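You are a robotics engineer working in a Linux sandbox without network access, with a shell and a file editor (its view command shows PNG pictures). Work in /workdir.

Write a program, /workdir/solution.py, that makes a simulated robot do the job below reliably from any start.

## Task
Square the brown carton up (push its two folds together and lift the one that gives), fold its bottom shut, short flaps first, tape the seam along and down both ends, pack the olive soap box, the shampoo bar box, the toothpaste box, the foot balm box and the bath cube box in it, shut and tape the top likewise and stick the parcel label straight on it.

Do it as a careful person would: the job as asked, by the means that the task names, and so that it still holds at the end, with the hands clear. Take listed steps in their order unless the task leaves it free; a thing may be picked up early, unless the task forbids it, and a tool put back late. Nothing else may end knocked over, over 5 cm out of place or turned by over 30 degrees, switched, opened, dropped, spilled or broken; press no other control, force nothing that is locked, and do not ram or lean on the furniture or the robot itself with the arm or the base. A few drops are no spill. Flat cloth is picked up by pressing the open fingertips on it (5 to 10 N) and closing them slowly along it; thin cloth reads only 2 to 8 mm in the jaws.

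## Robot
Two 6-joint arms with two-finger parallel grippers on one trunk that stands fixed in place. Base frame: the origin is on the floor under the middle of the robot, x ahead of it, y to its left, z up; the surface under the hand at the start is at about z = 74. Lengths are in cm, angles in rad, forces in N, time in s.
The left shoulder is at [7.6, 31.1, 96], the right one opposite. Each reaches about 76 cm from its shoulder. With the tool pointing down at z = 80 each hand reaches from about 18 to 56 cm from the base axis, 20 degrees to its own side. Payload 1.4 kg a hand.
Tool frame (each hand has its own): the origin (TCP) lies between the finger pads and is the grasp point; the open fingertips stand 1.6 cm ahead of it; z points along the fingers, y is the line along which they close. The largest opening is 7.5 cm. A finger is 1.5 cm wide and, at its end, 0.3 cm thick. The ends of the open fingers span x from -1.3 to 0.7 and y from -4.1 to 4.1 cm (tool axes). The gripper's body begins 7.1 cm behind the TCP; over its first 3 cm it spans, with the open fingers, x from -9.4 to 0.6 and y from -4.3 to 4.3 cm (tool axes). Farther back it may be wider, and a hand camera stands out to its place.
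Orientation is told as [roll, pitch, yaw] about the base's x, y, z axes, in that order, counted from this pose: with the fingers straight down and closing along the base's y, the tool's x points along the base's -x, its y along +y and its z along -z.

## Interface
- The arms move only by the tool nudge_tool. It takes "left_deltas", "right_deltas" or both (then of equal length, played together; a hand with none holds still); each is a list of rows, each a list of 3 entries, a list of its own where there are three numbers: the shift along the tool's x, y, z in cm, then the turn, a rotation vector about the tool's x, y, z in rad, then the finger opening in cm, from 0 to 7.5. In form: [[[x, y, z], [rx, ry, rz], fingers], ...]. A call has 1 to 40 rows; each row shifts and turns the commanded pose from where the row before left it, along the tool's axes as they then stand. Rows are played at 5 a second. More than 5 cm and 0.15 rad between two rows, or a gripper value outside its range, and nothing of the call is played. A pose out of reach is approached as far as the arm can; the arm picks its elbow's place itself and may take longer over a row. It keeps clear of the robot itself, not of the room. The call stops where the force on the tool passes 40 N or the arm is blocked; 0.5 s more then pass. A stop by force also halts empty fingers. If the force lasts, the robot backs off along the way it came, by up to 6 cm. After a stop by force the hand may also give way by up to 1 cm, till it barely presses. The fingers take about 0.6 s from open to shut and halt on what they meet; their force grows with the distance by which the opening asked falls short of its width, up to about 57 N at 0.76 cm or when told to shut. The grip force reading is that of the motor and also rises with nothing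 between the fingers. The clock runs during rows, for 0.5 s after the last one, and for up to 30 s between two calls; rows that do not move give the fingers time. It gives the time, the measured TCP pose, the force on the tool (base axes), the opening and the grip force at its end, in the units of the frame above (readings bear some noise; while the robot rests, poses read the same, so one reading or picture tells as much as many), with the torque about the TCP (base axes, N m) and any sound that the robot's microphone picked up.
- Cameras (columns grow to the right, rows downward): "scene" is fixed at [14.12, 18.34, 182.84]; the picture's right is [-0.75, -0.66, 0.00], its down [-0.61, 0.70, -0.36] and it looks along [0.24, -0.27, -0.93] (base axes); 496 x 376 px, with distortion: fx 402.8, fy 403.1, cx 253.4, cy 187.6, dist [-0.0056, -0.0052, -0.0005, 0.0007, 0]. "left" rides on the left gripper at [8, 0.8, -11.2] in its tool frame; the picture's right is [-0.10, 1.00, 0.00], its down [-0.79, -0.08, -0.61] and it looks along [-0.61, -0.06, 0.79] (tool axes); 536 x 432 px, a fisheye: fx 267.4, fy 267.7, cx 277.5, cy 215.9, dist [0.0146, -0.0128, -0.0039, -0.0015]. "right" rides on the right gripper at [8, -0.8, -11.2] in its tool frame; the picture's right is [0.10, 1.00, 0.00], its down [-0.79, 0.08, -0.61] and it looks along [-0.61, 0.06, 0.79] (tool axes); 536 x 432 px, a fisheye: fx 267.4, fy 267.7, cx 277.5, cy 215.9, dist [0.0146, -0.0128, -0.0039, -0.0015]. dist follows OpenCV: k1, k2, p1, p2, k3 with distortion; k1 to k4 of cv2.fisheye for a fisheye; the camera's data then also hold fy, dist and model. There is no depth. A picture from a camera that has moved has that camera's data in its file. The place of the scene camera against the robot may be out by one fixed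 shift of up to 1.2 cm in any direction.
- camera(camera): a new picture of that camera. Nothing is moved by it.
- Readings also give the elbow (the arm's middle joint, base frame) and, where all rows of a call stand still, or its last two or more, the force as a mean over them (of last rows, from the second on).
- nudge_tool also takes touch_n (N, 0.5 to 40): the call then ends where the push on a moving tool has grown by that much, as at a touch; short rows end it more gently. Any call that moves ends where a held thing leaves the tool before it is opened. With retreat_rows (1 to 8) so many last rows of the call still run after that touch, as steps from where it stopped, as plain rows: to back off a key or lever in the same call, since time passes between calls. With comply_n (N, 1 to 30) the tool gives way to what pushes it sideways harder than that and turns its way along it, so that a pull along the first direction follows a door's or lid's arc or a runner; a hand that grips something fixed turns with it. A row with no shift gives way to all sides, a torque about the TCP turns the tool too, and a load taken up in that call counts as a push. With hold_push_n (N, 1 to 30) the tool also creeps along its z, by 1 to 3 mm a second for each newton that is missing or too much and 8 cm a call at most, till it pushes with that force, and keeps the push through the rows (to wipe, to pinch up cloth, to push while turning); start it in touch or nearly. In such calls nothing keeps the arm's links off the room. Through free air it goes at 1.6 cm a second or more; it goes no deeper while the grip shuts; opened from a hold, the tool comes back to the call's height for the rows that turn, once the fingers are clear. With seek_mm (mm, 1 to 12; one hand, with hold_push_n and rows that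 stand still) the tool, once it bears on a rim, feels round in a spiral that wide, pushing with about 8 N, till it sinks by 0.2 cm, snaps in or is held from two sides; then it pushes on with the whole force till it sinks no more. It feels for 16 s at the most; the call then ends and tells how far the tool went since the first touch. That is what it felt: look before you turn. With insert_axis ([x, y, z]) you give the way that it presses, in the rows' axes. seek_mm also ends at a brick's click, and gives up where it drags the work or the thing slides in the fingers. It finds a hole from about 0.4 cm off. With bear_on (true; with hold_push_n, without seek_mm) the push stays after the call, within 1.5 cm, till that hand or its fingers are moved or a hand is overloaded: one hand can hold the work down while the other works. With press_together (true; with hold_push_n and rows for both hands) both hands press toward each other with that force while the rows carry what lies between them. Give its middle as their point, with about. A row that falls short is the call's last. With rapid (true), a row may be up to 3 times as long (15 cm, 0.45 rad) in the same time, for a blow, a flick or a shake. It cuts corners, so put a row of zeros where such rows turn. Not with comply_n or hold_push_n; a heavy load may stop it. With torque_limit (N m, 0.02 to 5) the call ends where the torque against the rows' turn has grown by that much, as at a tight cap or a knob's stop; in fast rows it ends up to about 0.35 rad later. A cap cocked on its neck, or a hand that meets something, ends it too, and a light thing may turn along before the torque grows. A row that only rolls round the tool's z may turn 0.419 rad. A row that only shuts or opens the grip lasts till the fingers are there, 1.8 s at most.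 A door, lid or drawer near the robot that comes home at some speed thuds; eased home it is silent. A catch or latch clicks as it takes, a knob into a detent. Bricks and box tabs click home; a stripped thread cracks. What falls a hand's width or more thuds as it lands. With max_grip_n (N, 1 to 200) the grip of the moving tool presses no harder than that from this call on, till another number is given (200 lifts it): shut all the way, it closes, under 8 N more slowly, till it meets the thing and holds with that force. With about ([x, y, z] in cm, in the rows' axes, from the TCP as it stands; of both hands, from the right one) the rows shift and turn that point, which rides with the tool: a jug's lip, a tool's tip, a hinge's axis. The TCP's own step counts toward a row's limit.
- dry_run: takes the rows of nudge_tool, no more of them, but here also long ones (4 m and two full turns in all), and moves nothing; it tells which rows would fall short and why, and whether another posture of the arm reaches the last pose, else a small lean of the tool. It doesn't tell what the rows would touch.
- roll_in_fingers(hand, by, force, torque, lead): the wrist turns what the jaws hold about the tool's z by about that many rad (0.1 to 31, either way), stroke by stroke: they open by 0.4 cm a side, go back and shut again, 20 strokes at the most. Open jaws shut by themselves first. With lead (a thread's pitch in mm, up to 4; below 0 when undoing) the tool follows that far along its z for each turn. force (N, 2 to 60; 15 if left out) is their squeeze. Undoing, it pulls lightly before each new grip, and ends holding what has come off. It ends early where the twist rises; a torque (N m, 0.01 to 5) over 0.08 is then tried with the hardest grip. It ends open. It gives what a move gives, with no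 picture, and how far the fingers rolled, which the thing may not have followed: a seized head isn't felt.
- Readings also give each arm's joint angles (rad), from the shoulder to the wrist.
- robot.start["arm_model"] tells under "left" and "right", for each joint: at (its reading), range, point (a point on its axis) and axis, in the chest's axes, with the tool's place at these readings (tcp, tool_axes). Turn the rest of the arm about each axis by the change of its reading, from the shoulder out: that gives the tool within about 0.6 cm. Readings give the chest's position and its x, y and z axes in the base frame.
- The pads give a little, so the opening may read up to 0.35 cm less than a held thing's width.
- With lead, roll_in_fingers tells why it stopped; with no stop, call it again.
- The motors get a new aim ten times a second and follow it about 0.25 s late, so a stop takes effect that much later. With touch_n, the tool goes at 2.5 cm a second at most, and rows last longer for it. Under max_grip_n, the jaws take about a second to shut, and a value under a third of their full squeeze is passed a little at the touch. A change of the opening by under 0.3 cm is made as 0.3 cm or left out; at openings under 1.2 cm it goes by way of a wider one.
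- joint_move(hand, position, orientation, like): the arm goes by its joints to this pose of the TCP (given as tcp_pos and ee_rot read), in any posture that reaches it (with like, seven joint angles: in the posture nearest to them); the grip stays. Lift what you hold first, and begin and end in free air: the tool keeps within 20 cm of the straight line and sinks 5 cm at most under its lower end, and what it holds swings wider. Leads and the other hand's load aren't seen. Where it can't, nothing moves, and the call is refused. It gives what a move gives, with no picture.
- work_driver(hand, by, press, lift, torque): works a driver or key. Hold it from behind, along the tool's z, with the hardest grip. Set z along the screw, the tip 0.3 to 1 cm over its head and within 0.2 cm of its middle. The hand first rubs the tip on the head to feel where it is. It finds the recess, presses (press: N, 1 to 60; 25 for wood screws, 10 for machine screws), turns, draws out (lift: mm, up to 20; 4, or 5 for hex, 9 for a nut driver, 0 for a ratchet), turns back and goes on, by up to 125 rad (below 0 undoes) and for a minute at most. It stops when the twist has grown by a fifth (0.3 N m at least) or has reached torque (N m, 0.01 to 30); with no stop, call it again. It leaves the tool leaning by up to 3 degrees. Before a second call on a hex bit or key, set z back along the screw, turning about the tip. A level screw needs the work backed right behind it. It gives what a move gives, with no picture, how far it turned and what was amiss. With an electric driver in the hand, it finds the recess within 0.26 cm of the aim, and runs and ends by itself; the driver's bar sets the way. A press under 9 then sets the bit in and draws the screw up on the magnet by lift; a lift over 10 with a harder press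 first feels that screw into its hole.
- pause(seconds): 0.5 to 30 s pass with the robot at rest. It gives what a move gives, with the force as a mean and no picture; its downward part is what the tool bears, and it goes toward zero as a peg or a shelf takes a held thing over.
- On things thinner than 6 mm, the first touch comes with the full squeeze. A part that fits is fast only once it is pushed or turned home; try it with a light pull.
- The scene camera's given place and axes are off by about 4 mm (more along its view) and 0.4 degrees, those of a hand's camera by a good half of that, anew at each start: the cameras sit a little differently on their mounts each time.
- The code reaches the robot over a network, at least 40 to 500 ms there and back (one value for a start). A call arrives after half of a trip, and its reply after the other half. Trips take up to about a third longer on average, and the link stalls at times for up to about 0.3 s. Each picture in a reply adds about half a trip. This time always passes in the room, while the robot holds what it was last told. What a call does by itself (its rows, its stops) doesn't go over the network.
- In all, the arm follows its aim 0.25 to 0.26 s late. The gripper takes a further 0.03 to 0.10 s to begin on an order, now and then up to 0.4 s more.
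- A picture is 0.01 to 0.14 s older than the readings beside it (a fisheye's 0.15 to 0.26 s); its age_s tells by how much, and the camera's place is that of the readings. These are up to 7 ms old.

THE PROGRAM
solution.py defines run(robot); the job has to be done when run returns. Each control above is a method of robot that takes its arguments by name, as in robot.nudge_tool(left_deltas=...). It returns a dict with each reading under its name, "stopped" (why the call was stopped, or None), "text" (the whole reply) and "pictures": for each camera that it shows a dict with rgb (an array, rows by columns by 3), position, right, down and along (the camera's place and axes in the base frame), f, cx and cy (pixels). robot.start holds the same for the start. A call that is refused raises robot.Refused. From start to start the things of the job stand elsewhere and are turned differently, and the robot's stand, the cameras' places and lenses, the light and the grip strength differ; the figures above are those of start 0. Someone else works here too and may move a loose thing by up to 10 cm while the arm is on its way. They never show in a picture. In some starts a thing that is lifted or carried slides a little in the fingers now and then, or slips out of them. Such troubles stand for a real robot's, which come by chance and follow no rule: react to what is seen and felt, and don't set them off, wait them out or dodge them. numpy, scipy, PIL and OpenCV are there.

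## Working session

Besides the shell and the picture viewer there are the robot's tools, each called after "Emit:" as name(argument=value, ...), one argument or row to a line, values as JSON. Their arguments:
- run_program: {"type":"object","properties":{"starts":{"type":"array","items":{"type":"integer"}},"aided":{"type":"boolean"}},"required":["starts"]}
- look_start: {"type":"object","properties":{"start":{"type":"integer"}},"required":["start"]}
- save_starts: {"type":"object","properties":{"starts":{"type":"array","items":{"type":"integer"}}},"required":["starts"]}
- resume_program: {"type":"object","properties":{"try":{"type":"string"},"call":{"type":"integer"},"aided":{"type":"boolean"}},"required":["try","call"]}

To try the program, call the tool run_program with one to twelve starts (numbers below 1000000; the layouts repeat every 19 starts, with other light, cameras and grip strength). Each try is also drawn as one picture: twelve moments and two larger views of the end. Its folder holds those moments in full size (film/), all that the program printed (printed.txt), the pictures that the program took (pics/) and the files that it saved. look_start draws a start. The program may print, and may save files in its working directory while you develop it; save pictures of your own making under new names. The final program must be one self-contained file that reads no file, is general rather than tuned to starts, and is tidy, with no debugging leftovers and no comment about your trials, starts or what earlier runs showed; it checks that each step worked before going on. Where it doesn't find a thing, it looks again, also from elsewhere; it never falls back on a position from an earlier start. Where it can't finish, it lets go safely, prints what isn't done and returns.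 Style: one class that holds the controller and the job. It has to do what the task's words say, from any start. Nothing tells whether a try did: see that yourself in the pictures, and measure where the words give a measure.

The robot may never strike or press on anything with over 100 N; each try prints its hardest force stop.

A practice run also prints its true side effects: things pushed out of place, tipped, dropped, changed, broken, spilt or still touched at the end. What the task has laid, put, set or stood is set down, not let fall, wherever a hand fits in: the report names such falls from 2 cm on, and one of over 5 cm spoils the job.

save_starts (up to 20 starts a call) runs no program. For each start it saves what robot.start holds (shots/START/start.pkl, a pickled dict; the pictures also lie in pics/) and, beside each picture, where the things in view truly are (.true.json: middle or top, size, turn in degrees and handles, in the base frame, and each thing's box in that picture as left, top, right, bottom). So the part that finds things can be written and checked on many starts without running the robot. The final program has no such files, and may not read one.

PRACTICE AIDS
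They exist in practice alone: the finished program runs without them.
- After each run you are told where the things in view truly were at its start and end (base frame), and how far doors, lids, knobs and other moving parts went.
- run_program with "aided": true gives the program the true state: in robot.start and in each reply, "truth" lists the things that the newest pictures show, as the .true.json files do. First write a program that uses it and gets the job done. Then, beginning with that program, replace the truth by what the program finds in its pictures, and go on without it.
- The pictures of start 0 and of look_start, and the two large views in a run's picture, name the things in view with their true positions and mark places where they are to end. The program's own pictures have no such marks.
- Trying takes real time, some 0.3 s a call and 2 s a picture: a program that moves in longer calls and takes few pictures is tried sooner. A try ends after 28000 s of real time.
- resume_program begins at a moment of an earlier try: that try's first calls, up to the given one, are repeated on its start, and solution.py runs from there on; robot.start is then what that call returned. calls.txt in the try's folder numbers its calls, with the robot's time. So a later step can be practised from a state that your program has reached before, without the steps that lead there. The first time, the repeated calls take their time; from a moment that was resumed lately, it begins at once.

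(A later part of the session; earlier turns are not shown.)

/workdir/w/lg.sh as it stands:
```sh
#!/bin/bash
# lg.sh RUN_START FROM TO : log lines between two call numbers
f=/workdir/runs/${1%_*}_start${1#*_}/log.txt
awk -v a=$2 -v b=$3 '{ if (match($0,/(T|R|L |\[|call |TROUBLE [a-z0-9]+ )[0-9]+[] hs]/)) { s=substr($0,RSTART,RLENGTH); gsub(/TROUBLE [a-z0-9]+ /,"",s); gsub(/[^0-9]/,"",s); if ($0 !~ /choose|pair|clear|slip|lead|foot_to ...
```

Emit:
run_program(
  starts=[309,366,302,311,314,303,315,316,312,305,317,318],
  aided=true,
)

```text
start 309: the program ran to its end; ended at 721 s after 301 calls; force stops 0; side effects: none; picture: runs/086_start309/film.png
truly, at the start (base frame, cm): brown carton middle [44.0, -12.0, 74.2], turned -90.0 degrees; olive soap box middle [44.8, 6.3, 75.5], turned -65.0 degrees; brown carton inside top [39.5, -12.0, 82.3], turned -90.0 degrees; shampoo bar box middle [37.7, 28.2, 75.5], turned -122.0 degrees; toothpaste box middle [54.5, 16.3, 75.5], turned 179.0 degrees; foot balm box middle [66.4, 9.1, 75.8], turned 12.0 degrees; bath cube box middle [59.9, 25.6, 75.6], turned 12.0 degrees; parcel label middle [72.4, -41.0, 81.5], turned -62.0 degrees; brown carton left bottom flap middle [35.3, -8.5, 74.8], turned to 0.0 degrees (shut 90.0, open 0.0); brown carton front bottom flap middle [34.9, -12.0, 74.2], turned to 0.0 degrees (shut 90.0, open 0.0); brown carton back bottom flap middle [34.9, -28.0, 75.1], turned to 0.0 degrees (shut 90.0, open 0.0); brown carton left wall middle [44.0, -8.5, 74.8], turned to 2.0 degrees (shut 90.0, open 0.0); brown carton right bottom flap middle [35.2, -31.5, 74.5], turned to -0.0 degrees (shut 90.0, open 0.0); brown carton back wall middle [44.0, -28.0, 75.1],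 turned to 178.0 degrees (shut 90.0, open 0.0); brown carton right wall middle [44.0, -31.5, 74.5], turned to 2.0 degrees (shut 90.0, open 0.0); brown carton left top flap middle [52.7, -8.5, 74.8], turned to 0.0 degrees (shut 90.0, open 0.0)
truly, at the end (base frame, cm): brown carton middle [36.3, -16.6, 87.1], turned -29.0 degrees; olive soap box middle [46.9, 38.7, 75.5], turned 14.0 degrees; shampoo bar box middle [37.7, 28.2, 75.5], turned -122.0 degrees; toothpaste box middle [46.8, 20.8, 75.5], turned 169.0 degrees; foot balm box middle [49.2, 29.7, 75.8], turned 1.0 degrees; bath cube box middle [59.9, 25.6, 75.6], turned 12.0 degrees; parcel label middle [72.4, -41.0, 81.5], turned -62.0 degrees
truly, parts that move: brown carton left bottom flap turns from 90 (shut) to 0 (open) degrees: 0 at the start, -0.5 to 162 on the way, 98.4 at the end; brown carton front bottom flap turns from 90 (shut) to 0 (open) degrees: 0 at the start, -12.9 to 90.9 on the way, 53.6 at the end; brown carton back bottom flap turns from 90 (shut) to 0 (open) degrees: 0 at the start, -4.9 to 90.8 on the way, 53.6 at the end; brown carton left wall turns from 90 (shut) to 0 (open) degrees: 2 at the start, 2 to 134.9 on the way, 90.3 at the end; brown carton right bottom flap turns from 90 (shut) to 0 (open) degrees: -0 at the start, -0 to 161.7 on the way, 98.3 at the end; brown carton back wall turns from 90 (shut) to 0 (open) degrees: 178 at the start, 45.1 to 178 on the way, 92.4 at the end; brown carton right wall turns from 90 (shut) to 0 (open) degrees: 2 at the start, 2 to 134.9 on the way, 87.6 at the end; brown carton left top flap turns from 90 (shut) to 0 (open) degrees: 0 at the start, -0.6 to 0 on the way, -0.6 at the end
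trouble tape1 186 the gun has slipped out of the fingers
trouble tape1 217 there is no room for the tape gun
trouble tape1 245 there is no room for the tape gun
trouble tape1 273 there is no room for the tape gun
trouble tape1 301 there is no room for the tape gun
gave up tape1

start 366: the program ran to its end; ended at 1084 s after 509 calls; force stops 0; side effects: none; picture: runs/086_start366/film.png
truly, at the start (base frame, cm): brown carton middle [44.0, -12.0, 74.2], turned -90.0 degrees; olive soap box middle [44.8, 6.3, 75.5], turned -65.0 degrees; brown carton inside top [39.5, -12.0, 82.3], turned -90.0 degrees; shampoo bar box middle [37.7, 28.2, 75.5], turned -122.0 degrees; toothpaste box middle [54.5, 16.3, 75.5], turned 179.0 degrees; foot balm box middle [66.4, 9.1, 75.8], turned 12.0 degrees; bath cube box middle [59.9, 25.6, 75.6], turned 12.0 degrees; parcel label middle [72.4, -41.0, 81.5], turned -62.0 degrees; brown carton left bottom flap middle [35.3, -8.5, 74.8], turned to 0.0 degrees (shut 90.0, open 0.0); brown carton front bottom flap middle [34.9, -12.0, 74.2], turned to 0.0 degrees (shut 90.0, open 0.0); brown carton back bottom flap middle [34.9, -28.0, 75.1], turned to 0.0 degrees (shut 90.0, open 0.0); brown carton left wall middle [44.0, -8.5, 74.8], turned to 2.0 degrees (shut 90.0, open 0.0); brown carton back wall middle [44.0, -28.0, 75.1], turned to 178.0 degrees (shut 90.0, open 0.0); brown carton left top flap middle [52.7, -8.5, 74.8], turned to 0.0 degrees (shut 90.0, open 0.0); brown carton front top flap middle [53.1, -12.0, 74.2], turned to 0.0 degrees (shut 90.0, open 0.0); brown carton back top flap middle [53.1, -28.0, 75.1], turned to 0.0 degrees (shut 90.0, open 0.0)
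truly, at the end (base frame, cm): brown carton middle [45.5, 1.1, 79.2], turned -32.0 degrees; parcel label middle [42.8, -1.9, 84.5], turned 53.0 degrees
truly, parts that move: brown carton left bottom flap turns from 90 (shut) to 0 (open) degrees: 0 at the start, -0.2 to 162.3 on the way, 91.3 at the end; brown carton front bottom flap turns from 90 (shut) to 0 (open) degrees: 0 at the start, -8.9 to 90.6 on the way, 90 at the end; brown carton back bottom flap turns from 90 (shut) to 0 (open) degrees: 0 at the start, -5.8 to 90.6 on the way, 90 at the end; brown carton left wall turns from 90 (shut) to 0 (open) degrees: 2 at the start, 2 to 134.6 on the way, 91.4 at the end; brown carton back wall turns from 90 (shut) to 0 (open) degrees: 178 at the start, 45.4 to 178 on the way, 88.6 at the end; brown carton left top flap turns from 90 (shut) to 0 (open) degrees: 0 at the start, -1 to 161.8 on the way, 98.3 at the end; brown carton front top flap turns from 90 (shut) to 0 (open) degrees: 0 at the start, -0.6 to 91 on the way, 90.3 at the end; brown carton back top flap turns from 90 (shut) to 0 (open) degrees: 0 at the start, -7.4 to 90.3 on the way, 90.2 at the end
done

start 302: the program ran to its end; ended at 677 s after 215 calls; force stops 0; side effects: none; picture: runs/086_start302/film.png
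truly, at the start (base frame, cm): brown carton middle [44.0, -7.0, 74.2], turned -90.0 degrees; olive soap box middle [37.2, 25.6, 75.5], turned -82.0 degrees; brown carton inside top [39.5, -7.0, 82.3], turned -90.0 degrees; shampoo bar box middle [47.0, 14.9, 75.5], turned 52.0 degrees; toothpaste box middle [51.0, 26.6, 75.5], turned 82.0 degrees; foot balm box middle [61.7, 2.4, 75.8], turned -160.0 degrees; bath cube box middle [64.6, 19.1, 75.6], turned -110.0 degrees; parcel label middle [66.0, -35.0, 81.5], turned -90.0 degrees; blue tape gun middle [46.9, -48.6, 76.9], turned 10.0 degrees; brown carton right bottom flap middle [35.3, -26.5, 74.5], turned to -0.0 degrees (shut 90.0, open 0.0); brown carton right wall middle [44.0, -26.5, 74.5], turned to 2.0 degrees (shut 90.0, open 0.0); brown carton back bottom flap middle [34.9, -23.0, 75.1], turned to 0.0 degrees (shut 90.0, open 0.0); brown carton back wall middle [44.0, -23.0, 75.1], turned to 178.0 degrees (shut 90.0, open 0.0); brown carton back top flap middle [53.1, -23.0, 75.1], turned to 0.0 degrees (shut 90.0, open 0.0); label feeder middle [68.6, -35.0, 77.7], turned -90.0 degrees
truly, at the end (base frame, cm): brown carton middle [34.6, -4.0, 87.1], turned -90.0 degrees; olive soap box middle [37.2, 25.6, 75.5], turned -82.0 degrees; brown carton inside top [42.8, -4.0, 91.6], turned -90.0 degrees; shampoo bar box middle [47.4, 42.9, 75.5], turned 107.0 degrees; toothpaste box middle [51.0, 26.6, 75.5], turned 82.0 degrees; foot balm box middle [35.1, 45.9, 75.8], turned -62.0 degrees; bath cube box middle [61.9, 22.1, 75.6], turned 176.0 degrees; parcel label middle [66.0, -35.0, 81.5], turned -90.0 degrees; blue tape gun middle [43.0, -48.3, 76.9], turned 24.0 degrees
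truly, parts that move: brown carton right bottom flap turns from 90 (shut) to 0 (open) degrees: -0 at the start, -0 to 166.3 on the way, 101.7 at the end; brown carton right wall turns from 90 (shut) to 0 (open) degrees: 2 at the start, 2 to 132.7 on the way, 88.6 at the end; brown carton back bottom flap turns from 90 (shut) to 0 (open) degrees: 0 at the start, -5.5 to 0 on the way, -1.4 at the end; brown carton back wall turns from 90 (shut) to 0 (open) degrees: 178 at the start, 47.3 to 178 on the way, 91.4 at the end; brown carton back top flap turns from 90 (shut) to 0 (open) degrees: 0 at the start, 0 to 0 on the way, 0 at the end; brown carton left bottom flap turns from 90 (shut) to 0 (open) degrees: 0 at the start, -1.2 to 169.6 on the way, 103.8 at the end; brown carton front bottom flap turns from 90 (shut) to 0 (open) degrees: 0 at the start, 0 to 0 on the way, 0 at the end; brown carton left wall turns from 90 (shut) to 0 (open) degrees: 2 at the start, 2 to 132.7 on the way, 88.6 at the end
trouble fold1 183 there is no way to take the carton by its flaps
trouble fold1 191 there is no way to take the carton by its flaps
trouble fold1 199 there is no way to take the carton by its flaps
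trouble fold1 207 there is no way to take the carton by its flaps
trouble fold1 215 there is no way to take the carton by its flaps
gave up fold1

start 311: the program ran to its end; ended at 693 s after 292 calls; force stops 1, the hardest at 42 N; side effects: kit carton back is still touched; kit carton back top is still touched; picture: runs/086_start311/film.png
truly, at the start (base frame, cm): brown carton middle [34.0, -2.0, 74.2], turned -90.0 degrees; olive soap box middle [21.1, 14.8, 75.5], turned 146.0 degrees; brown carton inside top [29.5, -2.0, 82.3], turned -90.0 degrees; shampoo bar box middle [34.6, 37.7, 75.5], turned 32.0 degrees; toothpaste box middle [46.9, 18.1, 75.5], turned 171.0 degrees; foot balm box middle [52.9, 4.9, 75.8], turned 54.0 degrees; bath cube box middle [50.2, 37.0, 75.6], turned -20.0 degrees; parcel label middle [56.0, -30.0, 81.5], turned -90.0 degrees; brown carton back wall middle [34.0, -18.0, 75.1], turned to 178.0 degrees (shut 90.0, open 0.0); brown carton left wall middle [34.0, 1.5, 74.8], turned to 2.0 degrees (shut 90.0, open 0.0); brown carton back bottom flap middle [24.9, -18.0, 75.1], turned to 0.0 degrees (shut 90.0, open 0.0); brown carton front bottom flap middle [24.9, -2.0, 74.2], turned to 0.0 degrees (shut 90.0, open 0.0); brown carton left bottom flap middle [25.3, 1.5, 74.8], turned to 0.0 degrees (shut 90.0, open 0.0); brown carton back top flap middle [43.1, -18.0, 75.1], turned to 0.0 degrees (shut 90.0, open 0.0); brown carton front top flap middle [43.1, -2.0, 74.2], turned to 0.0 degrees (shut 90.0, open 0.0); brown carton left top flap middle [42.7, 1.5, 74.8], turned to 0.0 degrees (shut 90.0, open 0.0)
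truly, at the end (base frame, cm): brown carton middle [38.6, -6.3, 74.2], turned -35.0 degrees; olive soap box middle [44.5, 28.2, 75.5], turned 177.0 degrees; shampoo bar box middle [34.6, 37.7, 75.5], turned 32.0 degrees; toothpaste box middle [58.8, 25.0, 75.5], turned 174.0 degrees; foot balm box middle [61.6, 36.5, 75.8], turned 94.0 degrees; bath cube box middle [50.2, 37.0, 75.6], turned -20.0 degrees; parcel label middle [56.0, -30.0, 81.5], turned -90.0 degrees; brown carton back wall middle [38.8, -6.4, 90.5], turned to 90.9 degrees (shut 90.0, open 0.0); brown carton back bottom flap middle [35.9, -10.5, 86.5], turned to 90.5 degrees (shut 90.0, open 0.0); brown carton back top flap middle [44.1, 1.0, 89.9], turned to 9.8 degrees (shut 90.0, open 0.0); brown carton left top flap middle [34.2, 7.6, 82.4], turned to -0.8 degrees (shut 90.0, open 0.0); brown carton left bottom flap middle [30.0, -5.5, 82.3], turned to 94.4 degrees (shut 90.0, open 0.0); brown carton front bottom flap middle [35.7, -10.4, 78.2], turned to 90.4 degrees (shut 90.0, open 0.0); brown carton left wall middle [29.2, 0.4, 82.4], turned to 89.1 degrees (shut 90.0, open 0.0); brown carton front top flap middle [43.9, 1.2, 74.3], turned to 1.1 degrees (shut 90.0, open 0.0); brown carton right top flap middle [53.3, -5.9, 82.3], turned to 1.0 degrees (shut 90.0, open 0.0)
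truly, parts that move: brown carton back wall turns from 90 (shut) to 0 (open) degrees: 178 at the start, 47.4 to 178 on the way, 90.9 at the end; brown carton left wall turns from 90 (shut) to 0 (open) degrees: 2 at the start, 2 to 132.6 on the way, 89.1 at the end; brown carton back bottom flap turns from 90 (shut) to 0 (open) degrees: 0 at the start, -6.4 to 90.8 on the way, 90.5 at the end; brown carton front bottom flap turns from 90 (shut) to 0 (open) degrees: 0 at the start, -10.9 to 90.8 on the way, 90.4 at the end; brown carton left bottom flap turns from 90 (shut) to 0 (open) degrees: 0 at the start, -0.3 to 159.6 on the way, 94.4 at the end; brown carton back top flap turns from 90 (shut) to 0 (open) degrees: 0 at the start, -0.4 to 23.1 on the way, 9.8 at the end; brown carton front top flap turns from 90 (shut) to 0 (open) degrees: 0 at the start, -0.3 to 1.7 on the way, 1.1 at the end; brown carton left top flap turns from 90 (shut) to 0 (open) degrees: 0 at the start, -0.8 to 0 on the way, -0.8 at the end
trouble p1 252 the carton's flaps are not in the fingers
trouble p1 262 the carton's flaps are not in the fingers
trouble p1 272 the carton's flaps are not in the fingers
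trouble p1 282 the carton's flaps are not in the fingers
trouble p1 292 the carton's flaps are not in the fingers
gave up p1

start 314: the program ran to its end; ended at 1144 s after 526 calls; force stops 0; side effects: none; picture: runs/086_start314/film.png
truly, at the start (base frame, cm): brown carton middle [49.0, -12.0, 74.2], turned -90.0 degrees; olive soap box middle [67.0, -5.3, 75.5], turned 80.0 degrees; brown carton inside top [44.5, -12.0, 82.3], turned -90.0 degrees; shampoo bar box middle [41.2, 14.7, 75.5], turned -173.0 degrees; toothpaste box middle [39.0, 27.4, 75.5], turned -172.0 degrees; foot balm box middle [71.0, 13.0, 75.8], turned 151.0 degrees; bath cube box middle [59.7, 20.7, 75.6], turned 161.0 degrees; parcel label middle [71.0, -40.0, 81.5], turned -90.0 degrees; brown carton back bottom flap middle [39.9, -28.0, 75.1], turned to 0.0 degrees (shut 90.0, open 0.0); brown carton front bottom flap middle [39.9, -12.0, 74.2], turned to 0.0 degrees (shut 90.0, open 0.0); brown carton left bottom flap middle [40.3, -8.5, 74.8], turned to 0.0 degrees (shut 90.0, open 0.0); brown carton back wall middle [49.0, -28.0, 75.1], turned to 178.0 degrees (shut 90.0, open 0.0); brown carton left wall middle [49.0, -8.5, 74.8], turned to 2.0 degrees (shut 90.0, open 0.0); brown carton back top flap middle [58.1, -28.0, 75.1], turned to 0.0 degrees (shut 90.0, open 0.0); brown carton front top flap middle [58.1, -12.0, 74.2], turned to 0.0 degrees (shut 90.0, open 0.0); brown carton left top flap middle [57.7, -8.5, 74.8], turned to 0.0 degrees (shut 90.0, open 0.0)
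truly, at the end (base frame, cm): brown carton middle [44.4, 0.9, 79.2], turned -32.0 degrees; parcel label middle [42.3, -2.9, 84.5], turned -122.0 degrees
truly, parts that move: brown carton back bottom flap turns from 90 (shut) to 0 (open) degrees: 0 at the start, -6.3 to 90.6 on the way, 90 at the end; brown carton front bottom flap turns from 90 (shut) to 0 (open) degrees: 0 at the start, -3.8 to 90.7 on the way, 90 at the end; brown carton left bottom flap turns from 90 (shut) to 0 (open) degrees: 0 at the start, 0 to 162.1 on the way, 89.9 at the end; brown carton back wall turns from 90 (shut) to 0 (open) degrees: 178 at the start, 47.4 to 178 on the way, 91.9 at the end; brown carton left wall turns from 90 (shut) to 0 (open) degrees: 2 at the start, 2 to 132.6 on the way, 88.1 at the end; brown carton back top flap turns from 90 (shut) to 0 (open) degrees: 0 at the start, -6.5 to 90.3 on the way, 90.2 at the end; brown carton front top flap turns from 90 (shut) to 0 (open) degrees: 0 at the start, -0.6 to 90.5 on the way, 90.3 at the end; brown carton left top flap turns from 90 (shut) to 0 (open) degrees: 0 at the start, -1.5 to 161.4 on the way, 98.1 at the end
done

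start 303: the program ran to its end; ended at 1181 s after 501 calls; force stops 0; side effects: none; picture: runs/086_start303/film.png
truly, at the start (base frame, cm): brown carton middle [29.0, -17.0, 74.2], turned -90.0 degrees; olive soap box middle [19.8, 8.0, 75.5], turned 22.0 degrees; brown carton inside top [24.5, -17.0, 82.3], turned -90.0 degrees; shampoo bar box middle [48.9, 11.4, 75.5], turned -55.0 degrees; toothpaste box middle [22.4, 17.0, 75.5], turned 14.0 degrees; foot balm box middle [52.3, -9.2, 75.8], turned -37.0 degrees; bath cube box middle [38.0, 0.4, 75.6], turned 54.0 degrees; parcel label middle [51.0, -45.0, 81.5], turned -90.0 degrees; brown carton back wall middle [29.0, -33.0, 75.1], turned to 178.0 degrees (shut 90.0, open 0.0); brown carton back top flap middle [38.1, -33.0, 75.1], turned to 0.0 degrees (shut 90.0, open 0.0); brown carton left wall middle [29.0, -13.5, 74.8], turned to 2.0 degrees (shut 90.0, open 0.0); brown carton front top flap middle [38.1, -17.0, 74.2], turned to 0.0 degrees (shut 90.0, open 0.0); brown carton left top flap middle [37.7, -13.5, 74.8], turned to 0.0 degrees (shut 90.0, open 0.0); brown carton back bottom flap middle [19.9, -33.0, 75.1], turned to 0.0 degrees (shut 90.0, open 0.0); brown carton front bottom flap middle [19.9, -17.0, 74.2], turned to 0.0 degrees (shut 90.0, open 0.0); brown carton left bottom flap middle [20.3, -13.5, 74.8], turned to 0.0 degrees (shut 90.0, open 0.0)
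truly, at the end (base frame, cm): brown carton middle [44.7, -1.0, 79.2], turned -32.0 degrees; parcel label middle [42.5, -5.6, 84.5], turned -122.0 degrees; blue tape gun middle [31.4, -58.7, 76.9], turned 10.0 degrees
truly, parts that move: brown carton back wall turns from 90 (shut) to 0 (open) degrees: 178 at the start, 46.5 to 178 on the way, 91.5 at the end; brown carton back top flap turns from 90 (shut) to 0 (open) degrees: 0 at the start, -6.1 to 90.3 on the way, 90.2 at the end; brown carton left wall turns from 90 (shut) to 0 (open) degrees: 2 at the start, 2 to 133.5 on the way, 88.5 at the end; brown carton front top flap turns from 90 (shut) to 0 (open) degrees: 0 at the start, -0.4 to 90.5 on the way, 90.3 at the end; brown carton left top flap turns from 90 (shut) to 0 (open) degrees: 0 at the start, -1.3 to 158.6 on the way, 96.3 at the end; brown carton back bottom flap turns from 90 (shut) to 0 (open) degrees: 0 at the start, -5 to 90.6 on the way, 90 at the end; brown carton front bottom flap turns from 90 (shut) to 0 (open) degrees: 0 at the start, -11.9 to 90.7 on the way, 90 at the end; brown carton left bottom flap turns from 90 (shut) to 0 (open) degrees: 0 at the start, -0.3 to 161.6 on the way, 89.9 at the end
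done

start 315: the program ran to its end; ended at 1034 s after 489 calls; force stops 0; side effects: none; picture: runs/086_start315/film.png
truly, at the start (base frame, cm): olive soap box middle [27.0, 38.0, 75.5], turned -171.0 degrees; brown carton inside top [38.0, 2.5, 82.3], turned -108.0 degrees; shampoo bar box middle [37.7, 25.4, 75.5], turned 52.0 degrees; toothpaste box middle [54.0, 18.7, 75.5], turned -9.0 degrees; foot balm box middle [49.4, 43.7, 75.8], turned 39.0 degrees; bath cube box middle [57.4, 31.6, 75.6], turned 100.0 degrees; parcel label middle [66.1, -27.1, 81.5], turned -95.0 degrees; brown carton back bottom flap middle [28.6, -11.2, 75.1], turned to 0.0 degrees (shut 90.0, open 0.0); brown carton front bottom flap middle [33.5, 4.0, 74.2], turned to 0.0 degrees (shut 90.0, open 0.0); brown carton left bottom flap middle [35.0, 7.2, 74.8], turned to 0.0 degrees (shut 90.0, open 0.0); brown carton back wall middle [37.3, -14.1, 75.1], turned to 178.0 degrees (shut 90.0, open 0.0); brown carton left wall middle [43.3, 4.5, 74.8], turned to 2.0 degrees (shut 90.0, open 0.0); brown carton back top flap middle [46.0, -16.9, 75.1], turned to 0.0 degrees (shut 90.0, open 0.0); brown carton front top flap middle [50.9, -1.7, 74.2], turned to 0.0 degrees (shut 90.0, open 0.0); brown carton left top flap middle [51.6, 1.8, 74.8], turned to 0.0 degrees (shut 90.0, open 0.0); blue tape gun middle [43.3, -39.1, 76.9], turned 17.0 degrees
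truly, at the end (base frame, cm): brown carton middle [45.5, 0.4, 79.2], turned -32.0 degrees; parcel label middle [43.7, -4.6, 84.5], turned -122.0 degrees
truly, parts that move: brown carton back bottom flap turns from 90 (shut) to 0 (open) degrees: 0 at the start, -6.4 to 90.6 on the way, 90 at the end; brown carton front bottom flap turns from 90 (shut) to 0 (open) degrees: 0 at the start, -11.7 to 90.6 on the way, 90 at the end; brown carton left bottom flap turns from 90 (shut) to 0 (open) degrees: 0 at the start, 0 to 161.2 on the way, 89.9 at the end; brown carton back wall turns from 90 (shut) to 0 (open) degrees: 178 at the start, 47.3 to 178 on the way, 91.7 at the end; brown carton left wall turns from 90 (shut) to 0 (open) degrees: 2 at the start, 2 to 132.7 on the way, 88.3 at the end; brown carton back top flap turns from 90 (shut) to 0 (open) degrees: 0 at the start, -8.2 to 90.3 on the way, 90.2 at the end; brown carton front top flap turns from 90 (shut) to 0 (open) degrees: 0 at the start, -1.1 to 90.6 on the way, 90.3 at the end; brown carton left top flap turns from 90 (shut) to 0 (open) degrees: 0 at the start, -0.6 to 162.2 on the way, 98.5 at the end
done

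start 316: the program ran to its end; ended at 1394 s after 528 calls; force stops 0; side effects: none; picture: runs/086_start316/film.png
truly, at the start (base frame, cm): brown carton middle [33.3, -0.6, 74.2], turned -58.0 degrees; olive soap box middle [27.9, 21.5, 75.5], turned 109.0 degrees; brown carton inside top [29.5, -3.0, 82.3], turned -58.0 degrees; shampoo bar box middle [32.4, 40.9, 75.5], turned -169.0 degrees; toothpaste box middle [37.7, 27.0, 75.5], turned 115.0 degrees; foot balm box middle [58.9, 0.1, 75.8], turned 45.0 degrees; bath cube box middle [54.2, 15.2, 75.6], turned 93.0 degrees; parcel label middle [59.0, -32.8, 81.5], turned -87.0 degrees; blue tape gun middle [35.6, -43.2, 76.9], turned 14.0 degrees; brown carton left top flap middle [38.9, 6.9, 74.8], turned to 0.0 degrees (shut 90.0, open 0.0); brown carton left wall middle [31.4, 2.4, 74.8], turned to 2.0 degrees (shut 90.0, open 0.0); brown carton right bottom flap middle [36.0, -21.8, 74.5], turned to -0.0 degrees (shut 90.0, open 0.0); brown carton front top flap middle [41.1, 4.1, 74.2], turned to 0.0 degrees (shut 90.0, open 0.0); brown carton left bottom flap middle [24.0, -2.2, 74.8], turned to 0.0 degrees (shut 90.0, open 0.0); brown carton back bottom flap middle [33.9, -19.0, 75.1], turned to 0.0 degrees (shut 90.0, open 0.0); brown carton front bottom flap middle [25.5, -5.4, 74.2], turned to 0.0 degrees (shut 90.0, open 0.0)
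truly, at the end (base frame, cm): brown carton middle [44.9, -0.6, 79.2], turned -32.0 degrees; parcel label middle [42.7, -5.2, 84.5], turned -123.0 degrees
truly, parts that move: brown carton left top flap turns from 90 (shut) to 0 (open) degrees: 0 at the start, -1.5 to 162 on the way, 98.6 at the end; brown carton left wall turns from 90 (shut) to 0 (open) degrees: 2 at the start, 2 to 135 on the way, 89.4 at the end; brown carton right bottom flap turns from 90 (shut) to 0 (open) degrees: -0 at the start, -0 to 158.4 on the way, 89.7 at the end; brown carton front top flap turns from 90 (shut) to 0 (open) degrees: 0 at the start, -0.3 to 90.8 on the way, 90.2 at the end; brown carton left bottom flap turns from 90 (shut) to 0 (open) degrees: 0 at the start, -0.5 to 162.1 on the way, 90 at the end; brown carton back bottom flap turns from 90 (shut) to 0 (open) degrees: 0 at the start, -6.7 to 90.7 on the way, 90 at the end; brown carton front bottom flap turns from 90 (shut) to 0 (open) degrees: 0 at the start, -8.6 to 90.8 on the way, 90 at the end; brown carton back wall turns from 90 (shut) to 0 (open) degrees: 178 at the start, 45 to 178 on the way, 90.6 at the end
trouble label 472 the feeder is not where it was
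trouble label 480 the feeder is not where it was
trouble label 488 the feeder is not where it was
trouble label 496 the feeder is not where it was
done

start 312: the program ran to its end; ended at 1211 s after 548 calls; force stops 0; side effects: none; picture: runs/086_start312/film.png
truly, at the start (base frame, cm): brown carton middle [29.3, -10.4, 74.2], turned -76.0 degrees; olive soap box middle [48.3, 12.2, 75.5], turned 81.0 degrees; brown carton inside top [25.0, -11.5, 82.3], turned -76.0 degrees; shampoo bar box middle [36.2, 12.4, 75.5], turned 173.0 degrees; toothpaste box middle [26.3, 24.8, 75.5], turned 5.0 degrees; foot balm box middle [52.6, -15.8, 75.8], turned 30.0 degrees; bath cube box middle [49.3, 26.1, 75.6], turned 54.0 degrees; parcel label middle [64.8, -35.9, 81.5], turned -63.0 degrees; brown carton left top flap middle [37.0, -4.9, 74.8], turned to 0.0 degrees (shut 90.0, open 0.0); brown carton left wall middle [28.5, -7.0, 74.8], turned to 2.0 degrees (shut 90.0, open 0.0); brown carton front top flap middle [38.2, -8.2, 74.2], turned to 0.0 degrees (shut 90.0, open 0.0); brown carton back wall middle [33.2, -25.9, 75.1], turned to 178.0 degrees (shut 90.0, open 0.0); brown carton back bottom flap middle [24.3, -28.1, 75.1], turned to 0.0 degrees (shut 90.0, open 0.0); brown carton front bottom flap middle [20.5, -12.6, 74.2], turned to 0.0 degrees (shut 90.0, open 0.0); brown carton left bottom flap middle [20.0, -9.1, 74.8], turned to 0.0 degrees (shut 90.0, open 0.0); brown carton back top flap middle [42.1, -23.7, 75.1], turned to 0.0 degrees (shut 90.0, open 0.0)
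truly, at the end (base frame, cm): brown carton middle [44.3, 0.9, 79.2], turned -31.0 degrees; parcel label middle [40.8, -2.5, 84.5], turned 53.0 degrees; blue tape gun middle [34.6, -45.2, 76.9], turned -1.0 degrees
truly, parts that move: brown carton left top flap turns from 90 (shut) to 0 (open) degrees: 0 at the start, -0.7 to 159 on the way, 96.5 at the end; brown carton left wall turns from 90 (shut) to 0 (open) degrees: 2 at the start, 2 to 134.2 on the way, 89.3 at the end; brown carton front top flap turns from 90 (shut) to 0 (open) degrees: 0 at the start, -2 to 90.6 on the way, 90.3 at the end; brown carton back wall turns from 90 (shut) to 0 (open) degrees: 178 at the start, 45.8 to 178 on the way, 90.7 at the end; brown carton back bottom flap turns from 90 (shut) to 0 (open) degrees: 0 at the start, -5.8 to 90.7 on the way, 90 at the end; brown carton front bottom flap turns from 90 (shut) to 0 (open) degrees: 0 at the start, -12.2 to 90.7 on the way, 90 at the end; brown carton left bottom flap turns from 90 (shut) to 0 (open) degrees: 0 at the start, 0 to 162.2 on the way, 90 at the end; brown carton back top flap turns from 90 (shut) to 0 (open) degrees: 0 at the start, -7.3 to 90.3 on the way, 90.2 at the end
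trouble fold2 407 a long flap does not go down
trouble fold2 412 a move fell short: left hand out of reach, approached as far as the arm can: row 22 (row 22: joint 4 at its end (1 is at the shoulder); short by 3.7 cm and 0.105 rad)
done

start 305: the program ran to its end; ended at 1164 s after 547 calls; force stops 0; side effects: none; picture: runs/086_start305/film.png
truly, at the start (base frame, cm): brown carton middle [27.8, -8.3, 74.2], turned -92.0 degrees; olive soap box middle [52.7, 16.8, 75.5], turned -159.0 degrees; brown carton inside top [23.3, -8.2, 82.3], turned -92.0 degrees; shampoo bar box middle [22.2, 17.4, 75.5], turned -127.0 degrees; toothpaste box middle [42.9, 14.0, 75.5], turned 101.0 degrees; foot balm box middle [53.2, -6.2, 75.8], turned -11.0 degrees; bath cube box middle [49.7, 33.6, 75.6], turned -122.0 degrees; parcel label middle [58.7, -36.7, 81.5], turned -84.0 degrees; blue tape gun middle [35.9, -44.4, 76.9], turned 22.0 degrees; brown carton right wall middle [27.3, -27.9, 74.5], turned to 2.0 degrees (shut 90.0, open 0.0); brown carton right bottom flap middle [18.5, -27.6, 74.5], turned to -0.0 degrees (shut 90.0, open 0.0); brown carton back wall middle [27.4, -24.3, 75.1], turned to 178.0 degrees (shut 90.0, open 0.0); brown carton back bottom flap middle [18.2, -24.1, 75.1], turned to 0.0 degrees (shut 90.0, open 0.0); brown carton back top flap middle [36.5, -24.6, 75.1], turned to 0.0 degrees (shut 90.0, open 0.0); label feeder middle [61.3, -36.5, 77.7], turned -84.0 degrees
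truly, at the end (base frame, cm): brown carton middle [44.8, -0.3, 79.2], turned -32.0 degrees; parcel label middle [42.9, -4.5, 84.5], turned -122.0 degrees
truly, parts that move: brown carton right wall turns from 90 (shut) to 0 (open) degrees: 2 at the start, 2 to 135 on the way, 90.8 at the end; brown carton right bottom flap turns from 90 (shut) to 0 (open) degrees: -0 at the start, -0.4 to 161.1 on the way, 89.8 at the end; brown carton back wall turns from 90 (shut) to 0 (open) degrees: 178 at the start, 45 to 178 on the way, 89.2 at the end; brown carton back bottom flap turns from 90 (shut) to 0 (open) degrees: 0 at the start, -6.7 to 90.7 on the way, 90 at the end; brown carton back top flap turns from 90 (shut) to 0 (open) degrees: 0 at the start, -6.3 to 90.3 on the way, 90.2 at the end; brown carton left wall turns from 90 (shut) to 0 (open) degrees: 2 at the start, 2 to 135 on the way, 90.8 at the end; brown carton left bottom flap turns from 90 (shut) to 0 (open) degrees: 0 at the start, -1 to 161.7 on the way, 90 at the end; brown carton front bottom flap turns from 90 (shut) to 0 (open) degrees: 0 at the start, -10.7 to 90.7 on the way, 90.1 at the end
trouble p1 281 the shampoo bar box has slipped out of the fingers
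trouble p1 292 the shampoo bar box has slipped out of the fingers
done

start 317: the program ran to its end; ended at 283 s after 119 calls; force stops 0; side effects: none; picture: runs/086_start317/film.png
truly, at the start (base frame, cm): brown carton middle [44.2, -6.5, 74.2], turned -82.0 degrees; olive soap box middle [48.7, 33.0, 75.5], turned -101.0 degrees; brown carton inside top [39.8, -7.1, 82.3], turned -82.0 degrees; shampoo bar box middle [38.2, 35.6, 75.5], turned -175.0 degrees; toothpaste box middle [44.3, 16.3, 75.5], turned 161.0 degrees; foot balm box middle [66.6, -17.0, 75.8], turned 125.0 degrees; bath cube box middle [66.2, 1.9, 75.6], turned -72.0 degrees; parcel label middle [68.5, -32.9, 81.5], turned -111.0 degrees; brown carton right bottom flap middle [38.5, -27.0, 74.5], turned to -0.0 degrees (shut 90.0, open 0.0); brown carton left bottom flap middle [35.1, -4.3, 74.8], turned to 0.0 degrees (shut 90.0, open 0.0); brown carton back bottom flap middle [37.6, -23.6, 75.1], turned to 0.0 degrees (shut 90.0, open 0.0); brown carton left wall middle [43.7, -3.0, 74.8], turned to 2.0 degrees (shut 90.0, open 0.0); brown carton front bottom flap middle [35.2, -7.8, 74.2], turned to 0.0 degrees (shut 90.0, open 0.0); blue tape gun middle [54.1, -52.8, 76.9], turned 7.0 degrees; brown carton back wall middle [46.6, -22.3, 75.1], turned to 178.0 degrees (shut 90.0, open 0.0); brown carton left top flap middle [52.4, -1.7, 74.8], turned to 0.0 degrees (shut 90.0, open 0.0)
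truly, at the end (base frame, cm): brown carton middle [46.4, -5.3, 74.2], turned -99.0 degrees; olive soap box middle [48.7, 33.0, 75.5], turned -101.0 degrees; brown carton inside top [42.0, -4.6, 82.3], turned -99.0 degrees; shampoo bar box middle [38.2, 35.6, 75.5], turned -175.0 degrees; toothpaste box middle [45.6, 21.8, 75.5], turned 170.0 degrees; foot balm box middle [43.3, 48.0, 75.8], turned -153.0 degrees; bath cube box middle [67.4, 2.2, 75.6], turned -78.0 degrees; parcel label middle [68.5, -32.9, 81.5], turned -111.0 degrees
truly, parts that move: brown carton right bottom flap turns from 90 (shut) to 0 (open) degrees: -0 at the start, -0 to -0 on the way, -0 at the end; brown carton left bottom flap turns from 90 (shut) to 0 (open) degrees: 0 at the start, 0 to 0 on the way, 0 at the end; brown carton back bottom flap turns from 90 (shut) to 0 (open) degrees: 0 at the start, 0 to 0 on the way, 0 at the end; brown carton left wall turns from 90 (shut) to 0 (open) degrees: 2 at the start, 2 to 2 on the way, 2 at the end; brown carton front bottom flap turns from 90 (shut) to 0 (open) degrees: 0 at the start, 0 to 0 on the way, 0 at the end; brown carton back wall turns from 90 (shut) to 0 (open) degrees: 178 at the start, 178 to 178 on the way, 178 at the end; brown carton left top flap turns from 90 (shut) to 0 (open) degrees: 0 at the start, 0 to 0 on the way, 0 at the end; brown carton front top flap turns from 90 (shut) to 0 (open) degrees: 0 at the start, 0 to 0 on the way, 0 at the end
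trouble room 75 the bath cube box is not in the fingers
trouble room 110 there is no way to reach the bath cube box
trouble room 113 there is no way to reach the bath cube box
trouble room 116 there is no way to reach the bath cube box
trouble room 119 there is no way to reach the bath cube box
gave up room

start 318: the program ran to its end; ended at 1508 s after 724 calls; force stops 0; side effects: none; picture: runs/086_start318/film.png
truly, at the start (base frame, cm): brown carton middle [28.6, -7.9, 74.2], turned -62.0 degrees; olive soap box middle [51.8, 2.5, 75.5], turned 100.0 degrees; brown carton inside top [24.6, -10.0, 82.3], turned -62.0 degrees; shampoo bar box middle [23.8, 9.3, 75.5], turned 96.0 degrees; toothpaste box middle [31.4, 21.0, 75.5], turned 179.0 degrees; foot balm box middle [55.9, -17.0, 75.8], turned 84.0 degrees; bath cube box middle [48.5, 13.4, 75.6], turned -47.0 degrees; parcel label middle [62.7, -35.2, 81.5], turned -93.0 degrees; brown carton back bottom flap middle [27.9, -26.3, 75.1], turned to 0.0 degrees (shut 90.0, open 0.0); brown carton back wall middle [36.0, -22.1, 75.1], turned to 178.0 degrees (shut 90.0, open 0.0); brown carton front bottom flap middle [20.5, -12.2, 74.2], turned to 0.0 degrees (shut 90.0, open 0.0); brown carton left bottom flap middle [19.2, -8.9, 74.8], turned to 0.0 degrees (shut 90.0, open 0.0); brown carton left wall middle [26.9, -4.8, 74.8], turned to 2.0 degrees (shut 90.0, open 0.0); brown carton back top flap middle [44.1, -17.8, 75.1], turned to 0.0 degrees (shut 90.0, open 0.0); brown carton front top flap middle [36.7, -3.7, 74.2], turned to 0.0 degrees (shut 90.0, open 0.0); brown carton left top flap middle [34.7, -0.8, 74.8], turned to 0.0 degrees (shut 90.0, open 0.0)
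truly, at the end (base frame, cm): brown carton middle [44.0, 0.1, 79.2], turned -31.0 degrees; parcel label middle [42.2, -4.5, 84.5], turned -121.0 degrees
truly, parts that move: brown carton back bottom flap turns from 90 (shut) to 0 (open) degrees: 0 at the start, -4.8 to 90.6 on the way, 90 at the end; brown carton back wall turns from 90 (shut) to 0 (open) degrees: 178 at the start, 45.3 to 178 on the way, 91 at the end; brown carton front bottom flap turns from 90 (shut) to 0 (open) degrees: 0 at the start, -9.5 to 90.7 on the way, 90 at the end; brown carton left bottom flap turns from 90 (shut) to 0 (open) degrees: 0 at the start, -0.5 to 161 on the way, 90 at the end; brown carton left wall turns from 90 (shut) to 0 (open) degrees: 2 at the start, 2 to 134.7 on the way, 89 at the end; brown carton back top flap turns from 90 (shut) to 0 (open) degrees: 0 at the start, -6.6 to 90.3 on the way, 90.2 at the end; brown carton front top flap turns from 90 (shut) to 0 (open) degrees: 0 at the start, -0.1 to 90.6 on the way, 90.3 at the end; brown carton left top flap turns from 90 (shut) to 0 (open) degrees: 0 at the start, -1.4 to 156.8 on the way, 95.2 at the end
trouble room 92 the foot balm box has been moved
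trouble p4 338 the bath cube box has slipped out of the fingers
trouble tape2 492 the tape does not lie along the seam and down both ends
trouble tape2 592 the tape does not lie along the seam and down both ends
done
```

```bash
cd /workdir
ls runs/086_start305/film | head -20
```

```text
00_0s.png
01_180s.png
02_457s.png
03_638s.png
04_726s.png
05_786s.png
06_896s.png
07_1031s.png
08_1108s.png
09_1128s.png
10_1158s.png
11_1164s.png
```

View /workdir/runs/086_start305/film.png

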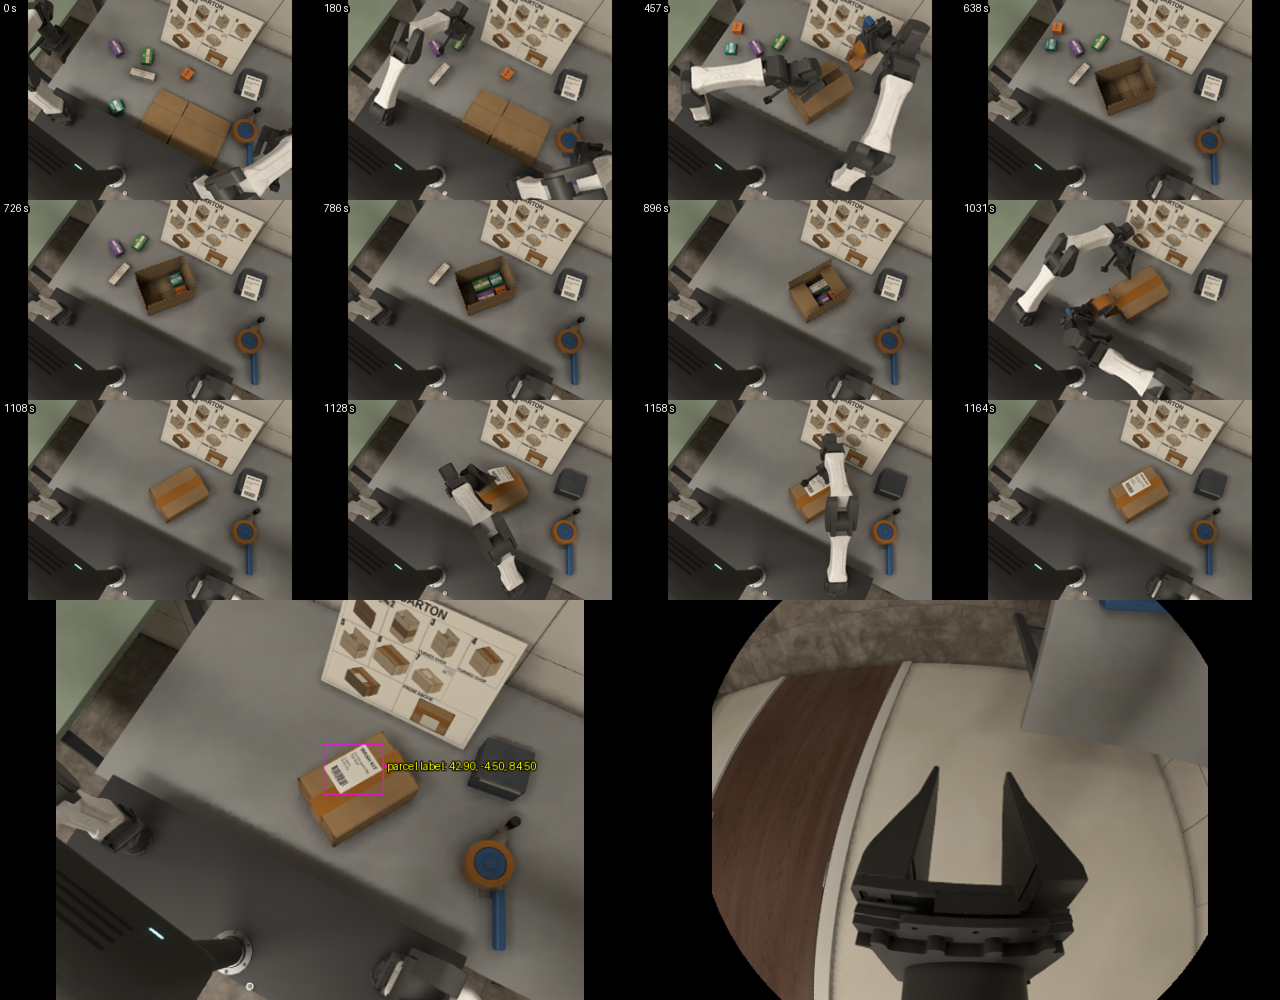

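```bash
cd /workdir; f=runs/086_start309/log.txt; grep -n "gun\|TROUBLE\|==" $f | cut -c1-170 | head -32; echo; w/lg.sh 086_302 160 192 210 | grep -v "find\[" | head -30
```

```text
3:   find[3s] gun 0.62/0.88/(0.0) (48 -46 17) at (47.6 -46.1 16.6)
35:   find[50s] gun 0.67/0.87/(0.0) (48 -46 17) at (47.6 -46.1 16.6)
42:== survey call 50 t=121
44:   choose move the tape gun [(-0.0, 'right', (20, -1))]
45:   find[52h] gun 0.00/0.82/(0.0) (48 -46 16) err (-0.2 1.1 0.5)
46:  T55 gun wall=2  ([44.0, -12.0, 74.2], -90.0, 0) 
48:   laid[62] gun (48 -49 27) err (0.2 1.0 0.6)
79:== room call 105 t=252
116:== open call 142 t=356
148:== fold1 call 176 t=453
150:   find[179h] gun 0.78/0.90/(-0.0) (47 -49 27) err (-0.3 0.9 1.0)
151:   find[181h] gun 0.00/0.92/(0.6) (47 -49 26) err (-0.4 0.8 -0.2)
152:  T184 gun wall=90 ftf=2 rbf=98 ([36.7, -15.8, 87.1], -30.0, 90) 
154:   ** MOVED[186] blue tape gun [47.2, -50.0, 84.4] 26.0 -> [62.7, -48.6, 76.9] 99.0 hand 28
155:!! TROUBLE tape1 186 the gun has slipped out of the fingers | stopped in row 10 (right hand): the held thing left the tool; the commanded pose is now the measured one
156:Trouble: the gun has slipped out of the fingers.
159:   find[190s] gun 0.56/0.97/(0.0) (63 -48 99) at (62.7 -47.7 98.9)
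194:   find[217s] gun 0.78/0.97/(0.0) (63 -48 99) at (62.7 -47.7 98.9)
195:!! TROUBLE tape1 217 there is no room for the tape gun | None | ready_gun < tape_shut < attempt
196:Trouble: there is no room for the tape gun.
199:   find[218s] gun 0.00/0.97/(0.0) (63 -48 99) at (62.7 -47.7 98.9)
233:   find[245s] gun 0.78/0.97/(0.0) (63 -48 99) at (62.7 -47.7 98.9)
234:!! TROUBLE tape1 245 there is no room for the tape gun | None | ready_gun < tape_shut < attempt
235:Trouble: there is no room for the tape gun.
238:   find[248s] gun 0.00/0.96/(0.0) (63 -48 99) at (62.7 -47.7 98.9)
270:   find[273s] gun 0.78/0.97/(0.0) (63 -48 99) at (62.7 -47.7 98.9)
271:!! TROUBLE tape1 273 there is no room for the tape gun | None | ready_gun < tape_shut < attempt
272:Trouble: there is no room for the tape gun.
275:   find[274s] gun 0.00/0.97/(0.0) (63 -48 99) at (62.7 -47.7 98.9)
309:   find[301s] gun 0.78/0.97/(0.0) (63 -48 99) at (62.7 -47.7 98.9)
310:!! TROUBLE tape1 301 there is no room for the tape gun | None | ready_gun < tape_shut < attempt
311:Trouble: there is no room for the tape gun.

  T160 turned wall=54 bbf=-3 lbf=-1 ([32.9, -1.7, 89.5], -78.0, 93) 
       l: e=(0.2 0.1 -0.6) f=(-0.6 0.2 1.3) g=0.27 
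  T161 down wall=54 bbf=-2 lbf=-1 ([33.5, -1.6, 87.2], -78.0, 90) 
       l: e=(0.4 0.2 0.0) f=(0.2 -0.6 -0.0) g=0.27 
      top 1 (0.01 0.00)
      top 0 (0.00 0.00)
   SEE[165] (40.1 -5.0 87.1) yaw -78 sh 54 fl (-0 -4 2 4) agree 0.93 sup 0.82 (1.13 0.45) | err (-0.9 -0.2) yaw 0.2 sh -0.0  [33.5, -1.7, 87.1] | exp (0.9 1.0) -0 -13
   pair take the carton by its flaps -1.01 {'left': (1, -30, 0, 0), 'right': (-1, 30, 0, 0)} ['(0.25 5.58)', '(0.37 5.94)']
      still (1.00 1.46)
  T169 gripped wall=54 bbf=-1 ([33.5, -1.5, 87.1], -78.0, 90) 
       l: e=(0.3 0.0 0.1) f=(0.2 -0.3 -0.2) g=0.27 r: e=(0.2 -0.0 -0.3) f=(-0.5 0.1 1.2) g=0.27 
  T170 led wall=133 bbf=-1 rbf=2 ([34.8, -7.6, 87.2], -104.0, 90) 
       l: e=(-0.1 0.1 0.1) f=(0.6 -0.6 -0.7) g=0.27 r: e=(0.7 -0.3 -0.2) f=(-1.8 0.4 2.1) g=0.27 
  T172 led wall=89 bbf=-1 ([33.8, -3.9, 87.2], -90.0, 90) 
       l: e=(0.2 -0.2 0.2) f=(0.3 -0.2 -0.3) g=0.27 r: e=(0.2 -0.2 -0.1) f=(-0.7 0.1 0.8) g=0.27 
      top 1 (0.13 0.00)
      top 1 (0.13 0.00)
   SEE[176] (41.4 -4.3 87.1) yaw -89 sh 89 fl (-0 -2 3 2) agree 0.96 sup 0.81 (1.16 1.14) | err (-0.6 -0.3) yaw 0.6 sh 0.0  [33.8, -3.9, 87.1] | exp (-0.4 0.3) -1 1
== open call 176 t=479
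   pair fold the short flaps -0.2 {'left': (180, 40, 0), 'right': (180, 40, 0)} ['(0.32 1.97)', '(0.21 1.97)']
      still (1.00 0.00)
  T179 pushed wall=89 lbf=162 rbf=163 ([33.9, -3.9, 87.1], -89.0, 90) 
       l: e=(-0.3 1.1 -0.3) f=(0.1 2.7 -1.8) g=0.0 r: e=(-0.3 -1.1 -0.5) f=(-0.2 -2.6 -0.6) g=0.0 
   SEE[183] (41.5 -4.4 87.1) yaw -89 sh 89 fl (103 -2 86 2) agree 0.96 sup 0.90 (1.18) | err (-0.6 -0.5) yaw -0.4 sh 0.0  [33.9, -3.9, 87.1] | exp (-0.1 0.1) -0 0
!! TROUBLE fold1 183 there is no way to take the carton by its flaps | None | choose_pair < lead_by_flaps < swing_round < bring_to
Trouble: there is no way to take the carton by its flaps.
      top 1 (0.50 0.00)
   SEE[184] (41.5 -4.4 87.1) yaw -89 sh 89 fl (102 -3 89 1) agree 0.96 sup 0.89 (1.18 1.02 1.16 1.01 1.14 0.98 1.00) | err (-0.6 -0.5) yaw -0.3 sh 0.0  [33.9, -3.9, 87.1] | exp (0.0 -0.0) -0 0
   pair fold the short flaps -0.34 {'left': (180, 40, 0), 'right': (180, 40, 0)} ['(0.32 1.97)', '(0.20 1.91)']
      still (1.00 0.00)
```

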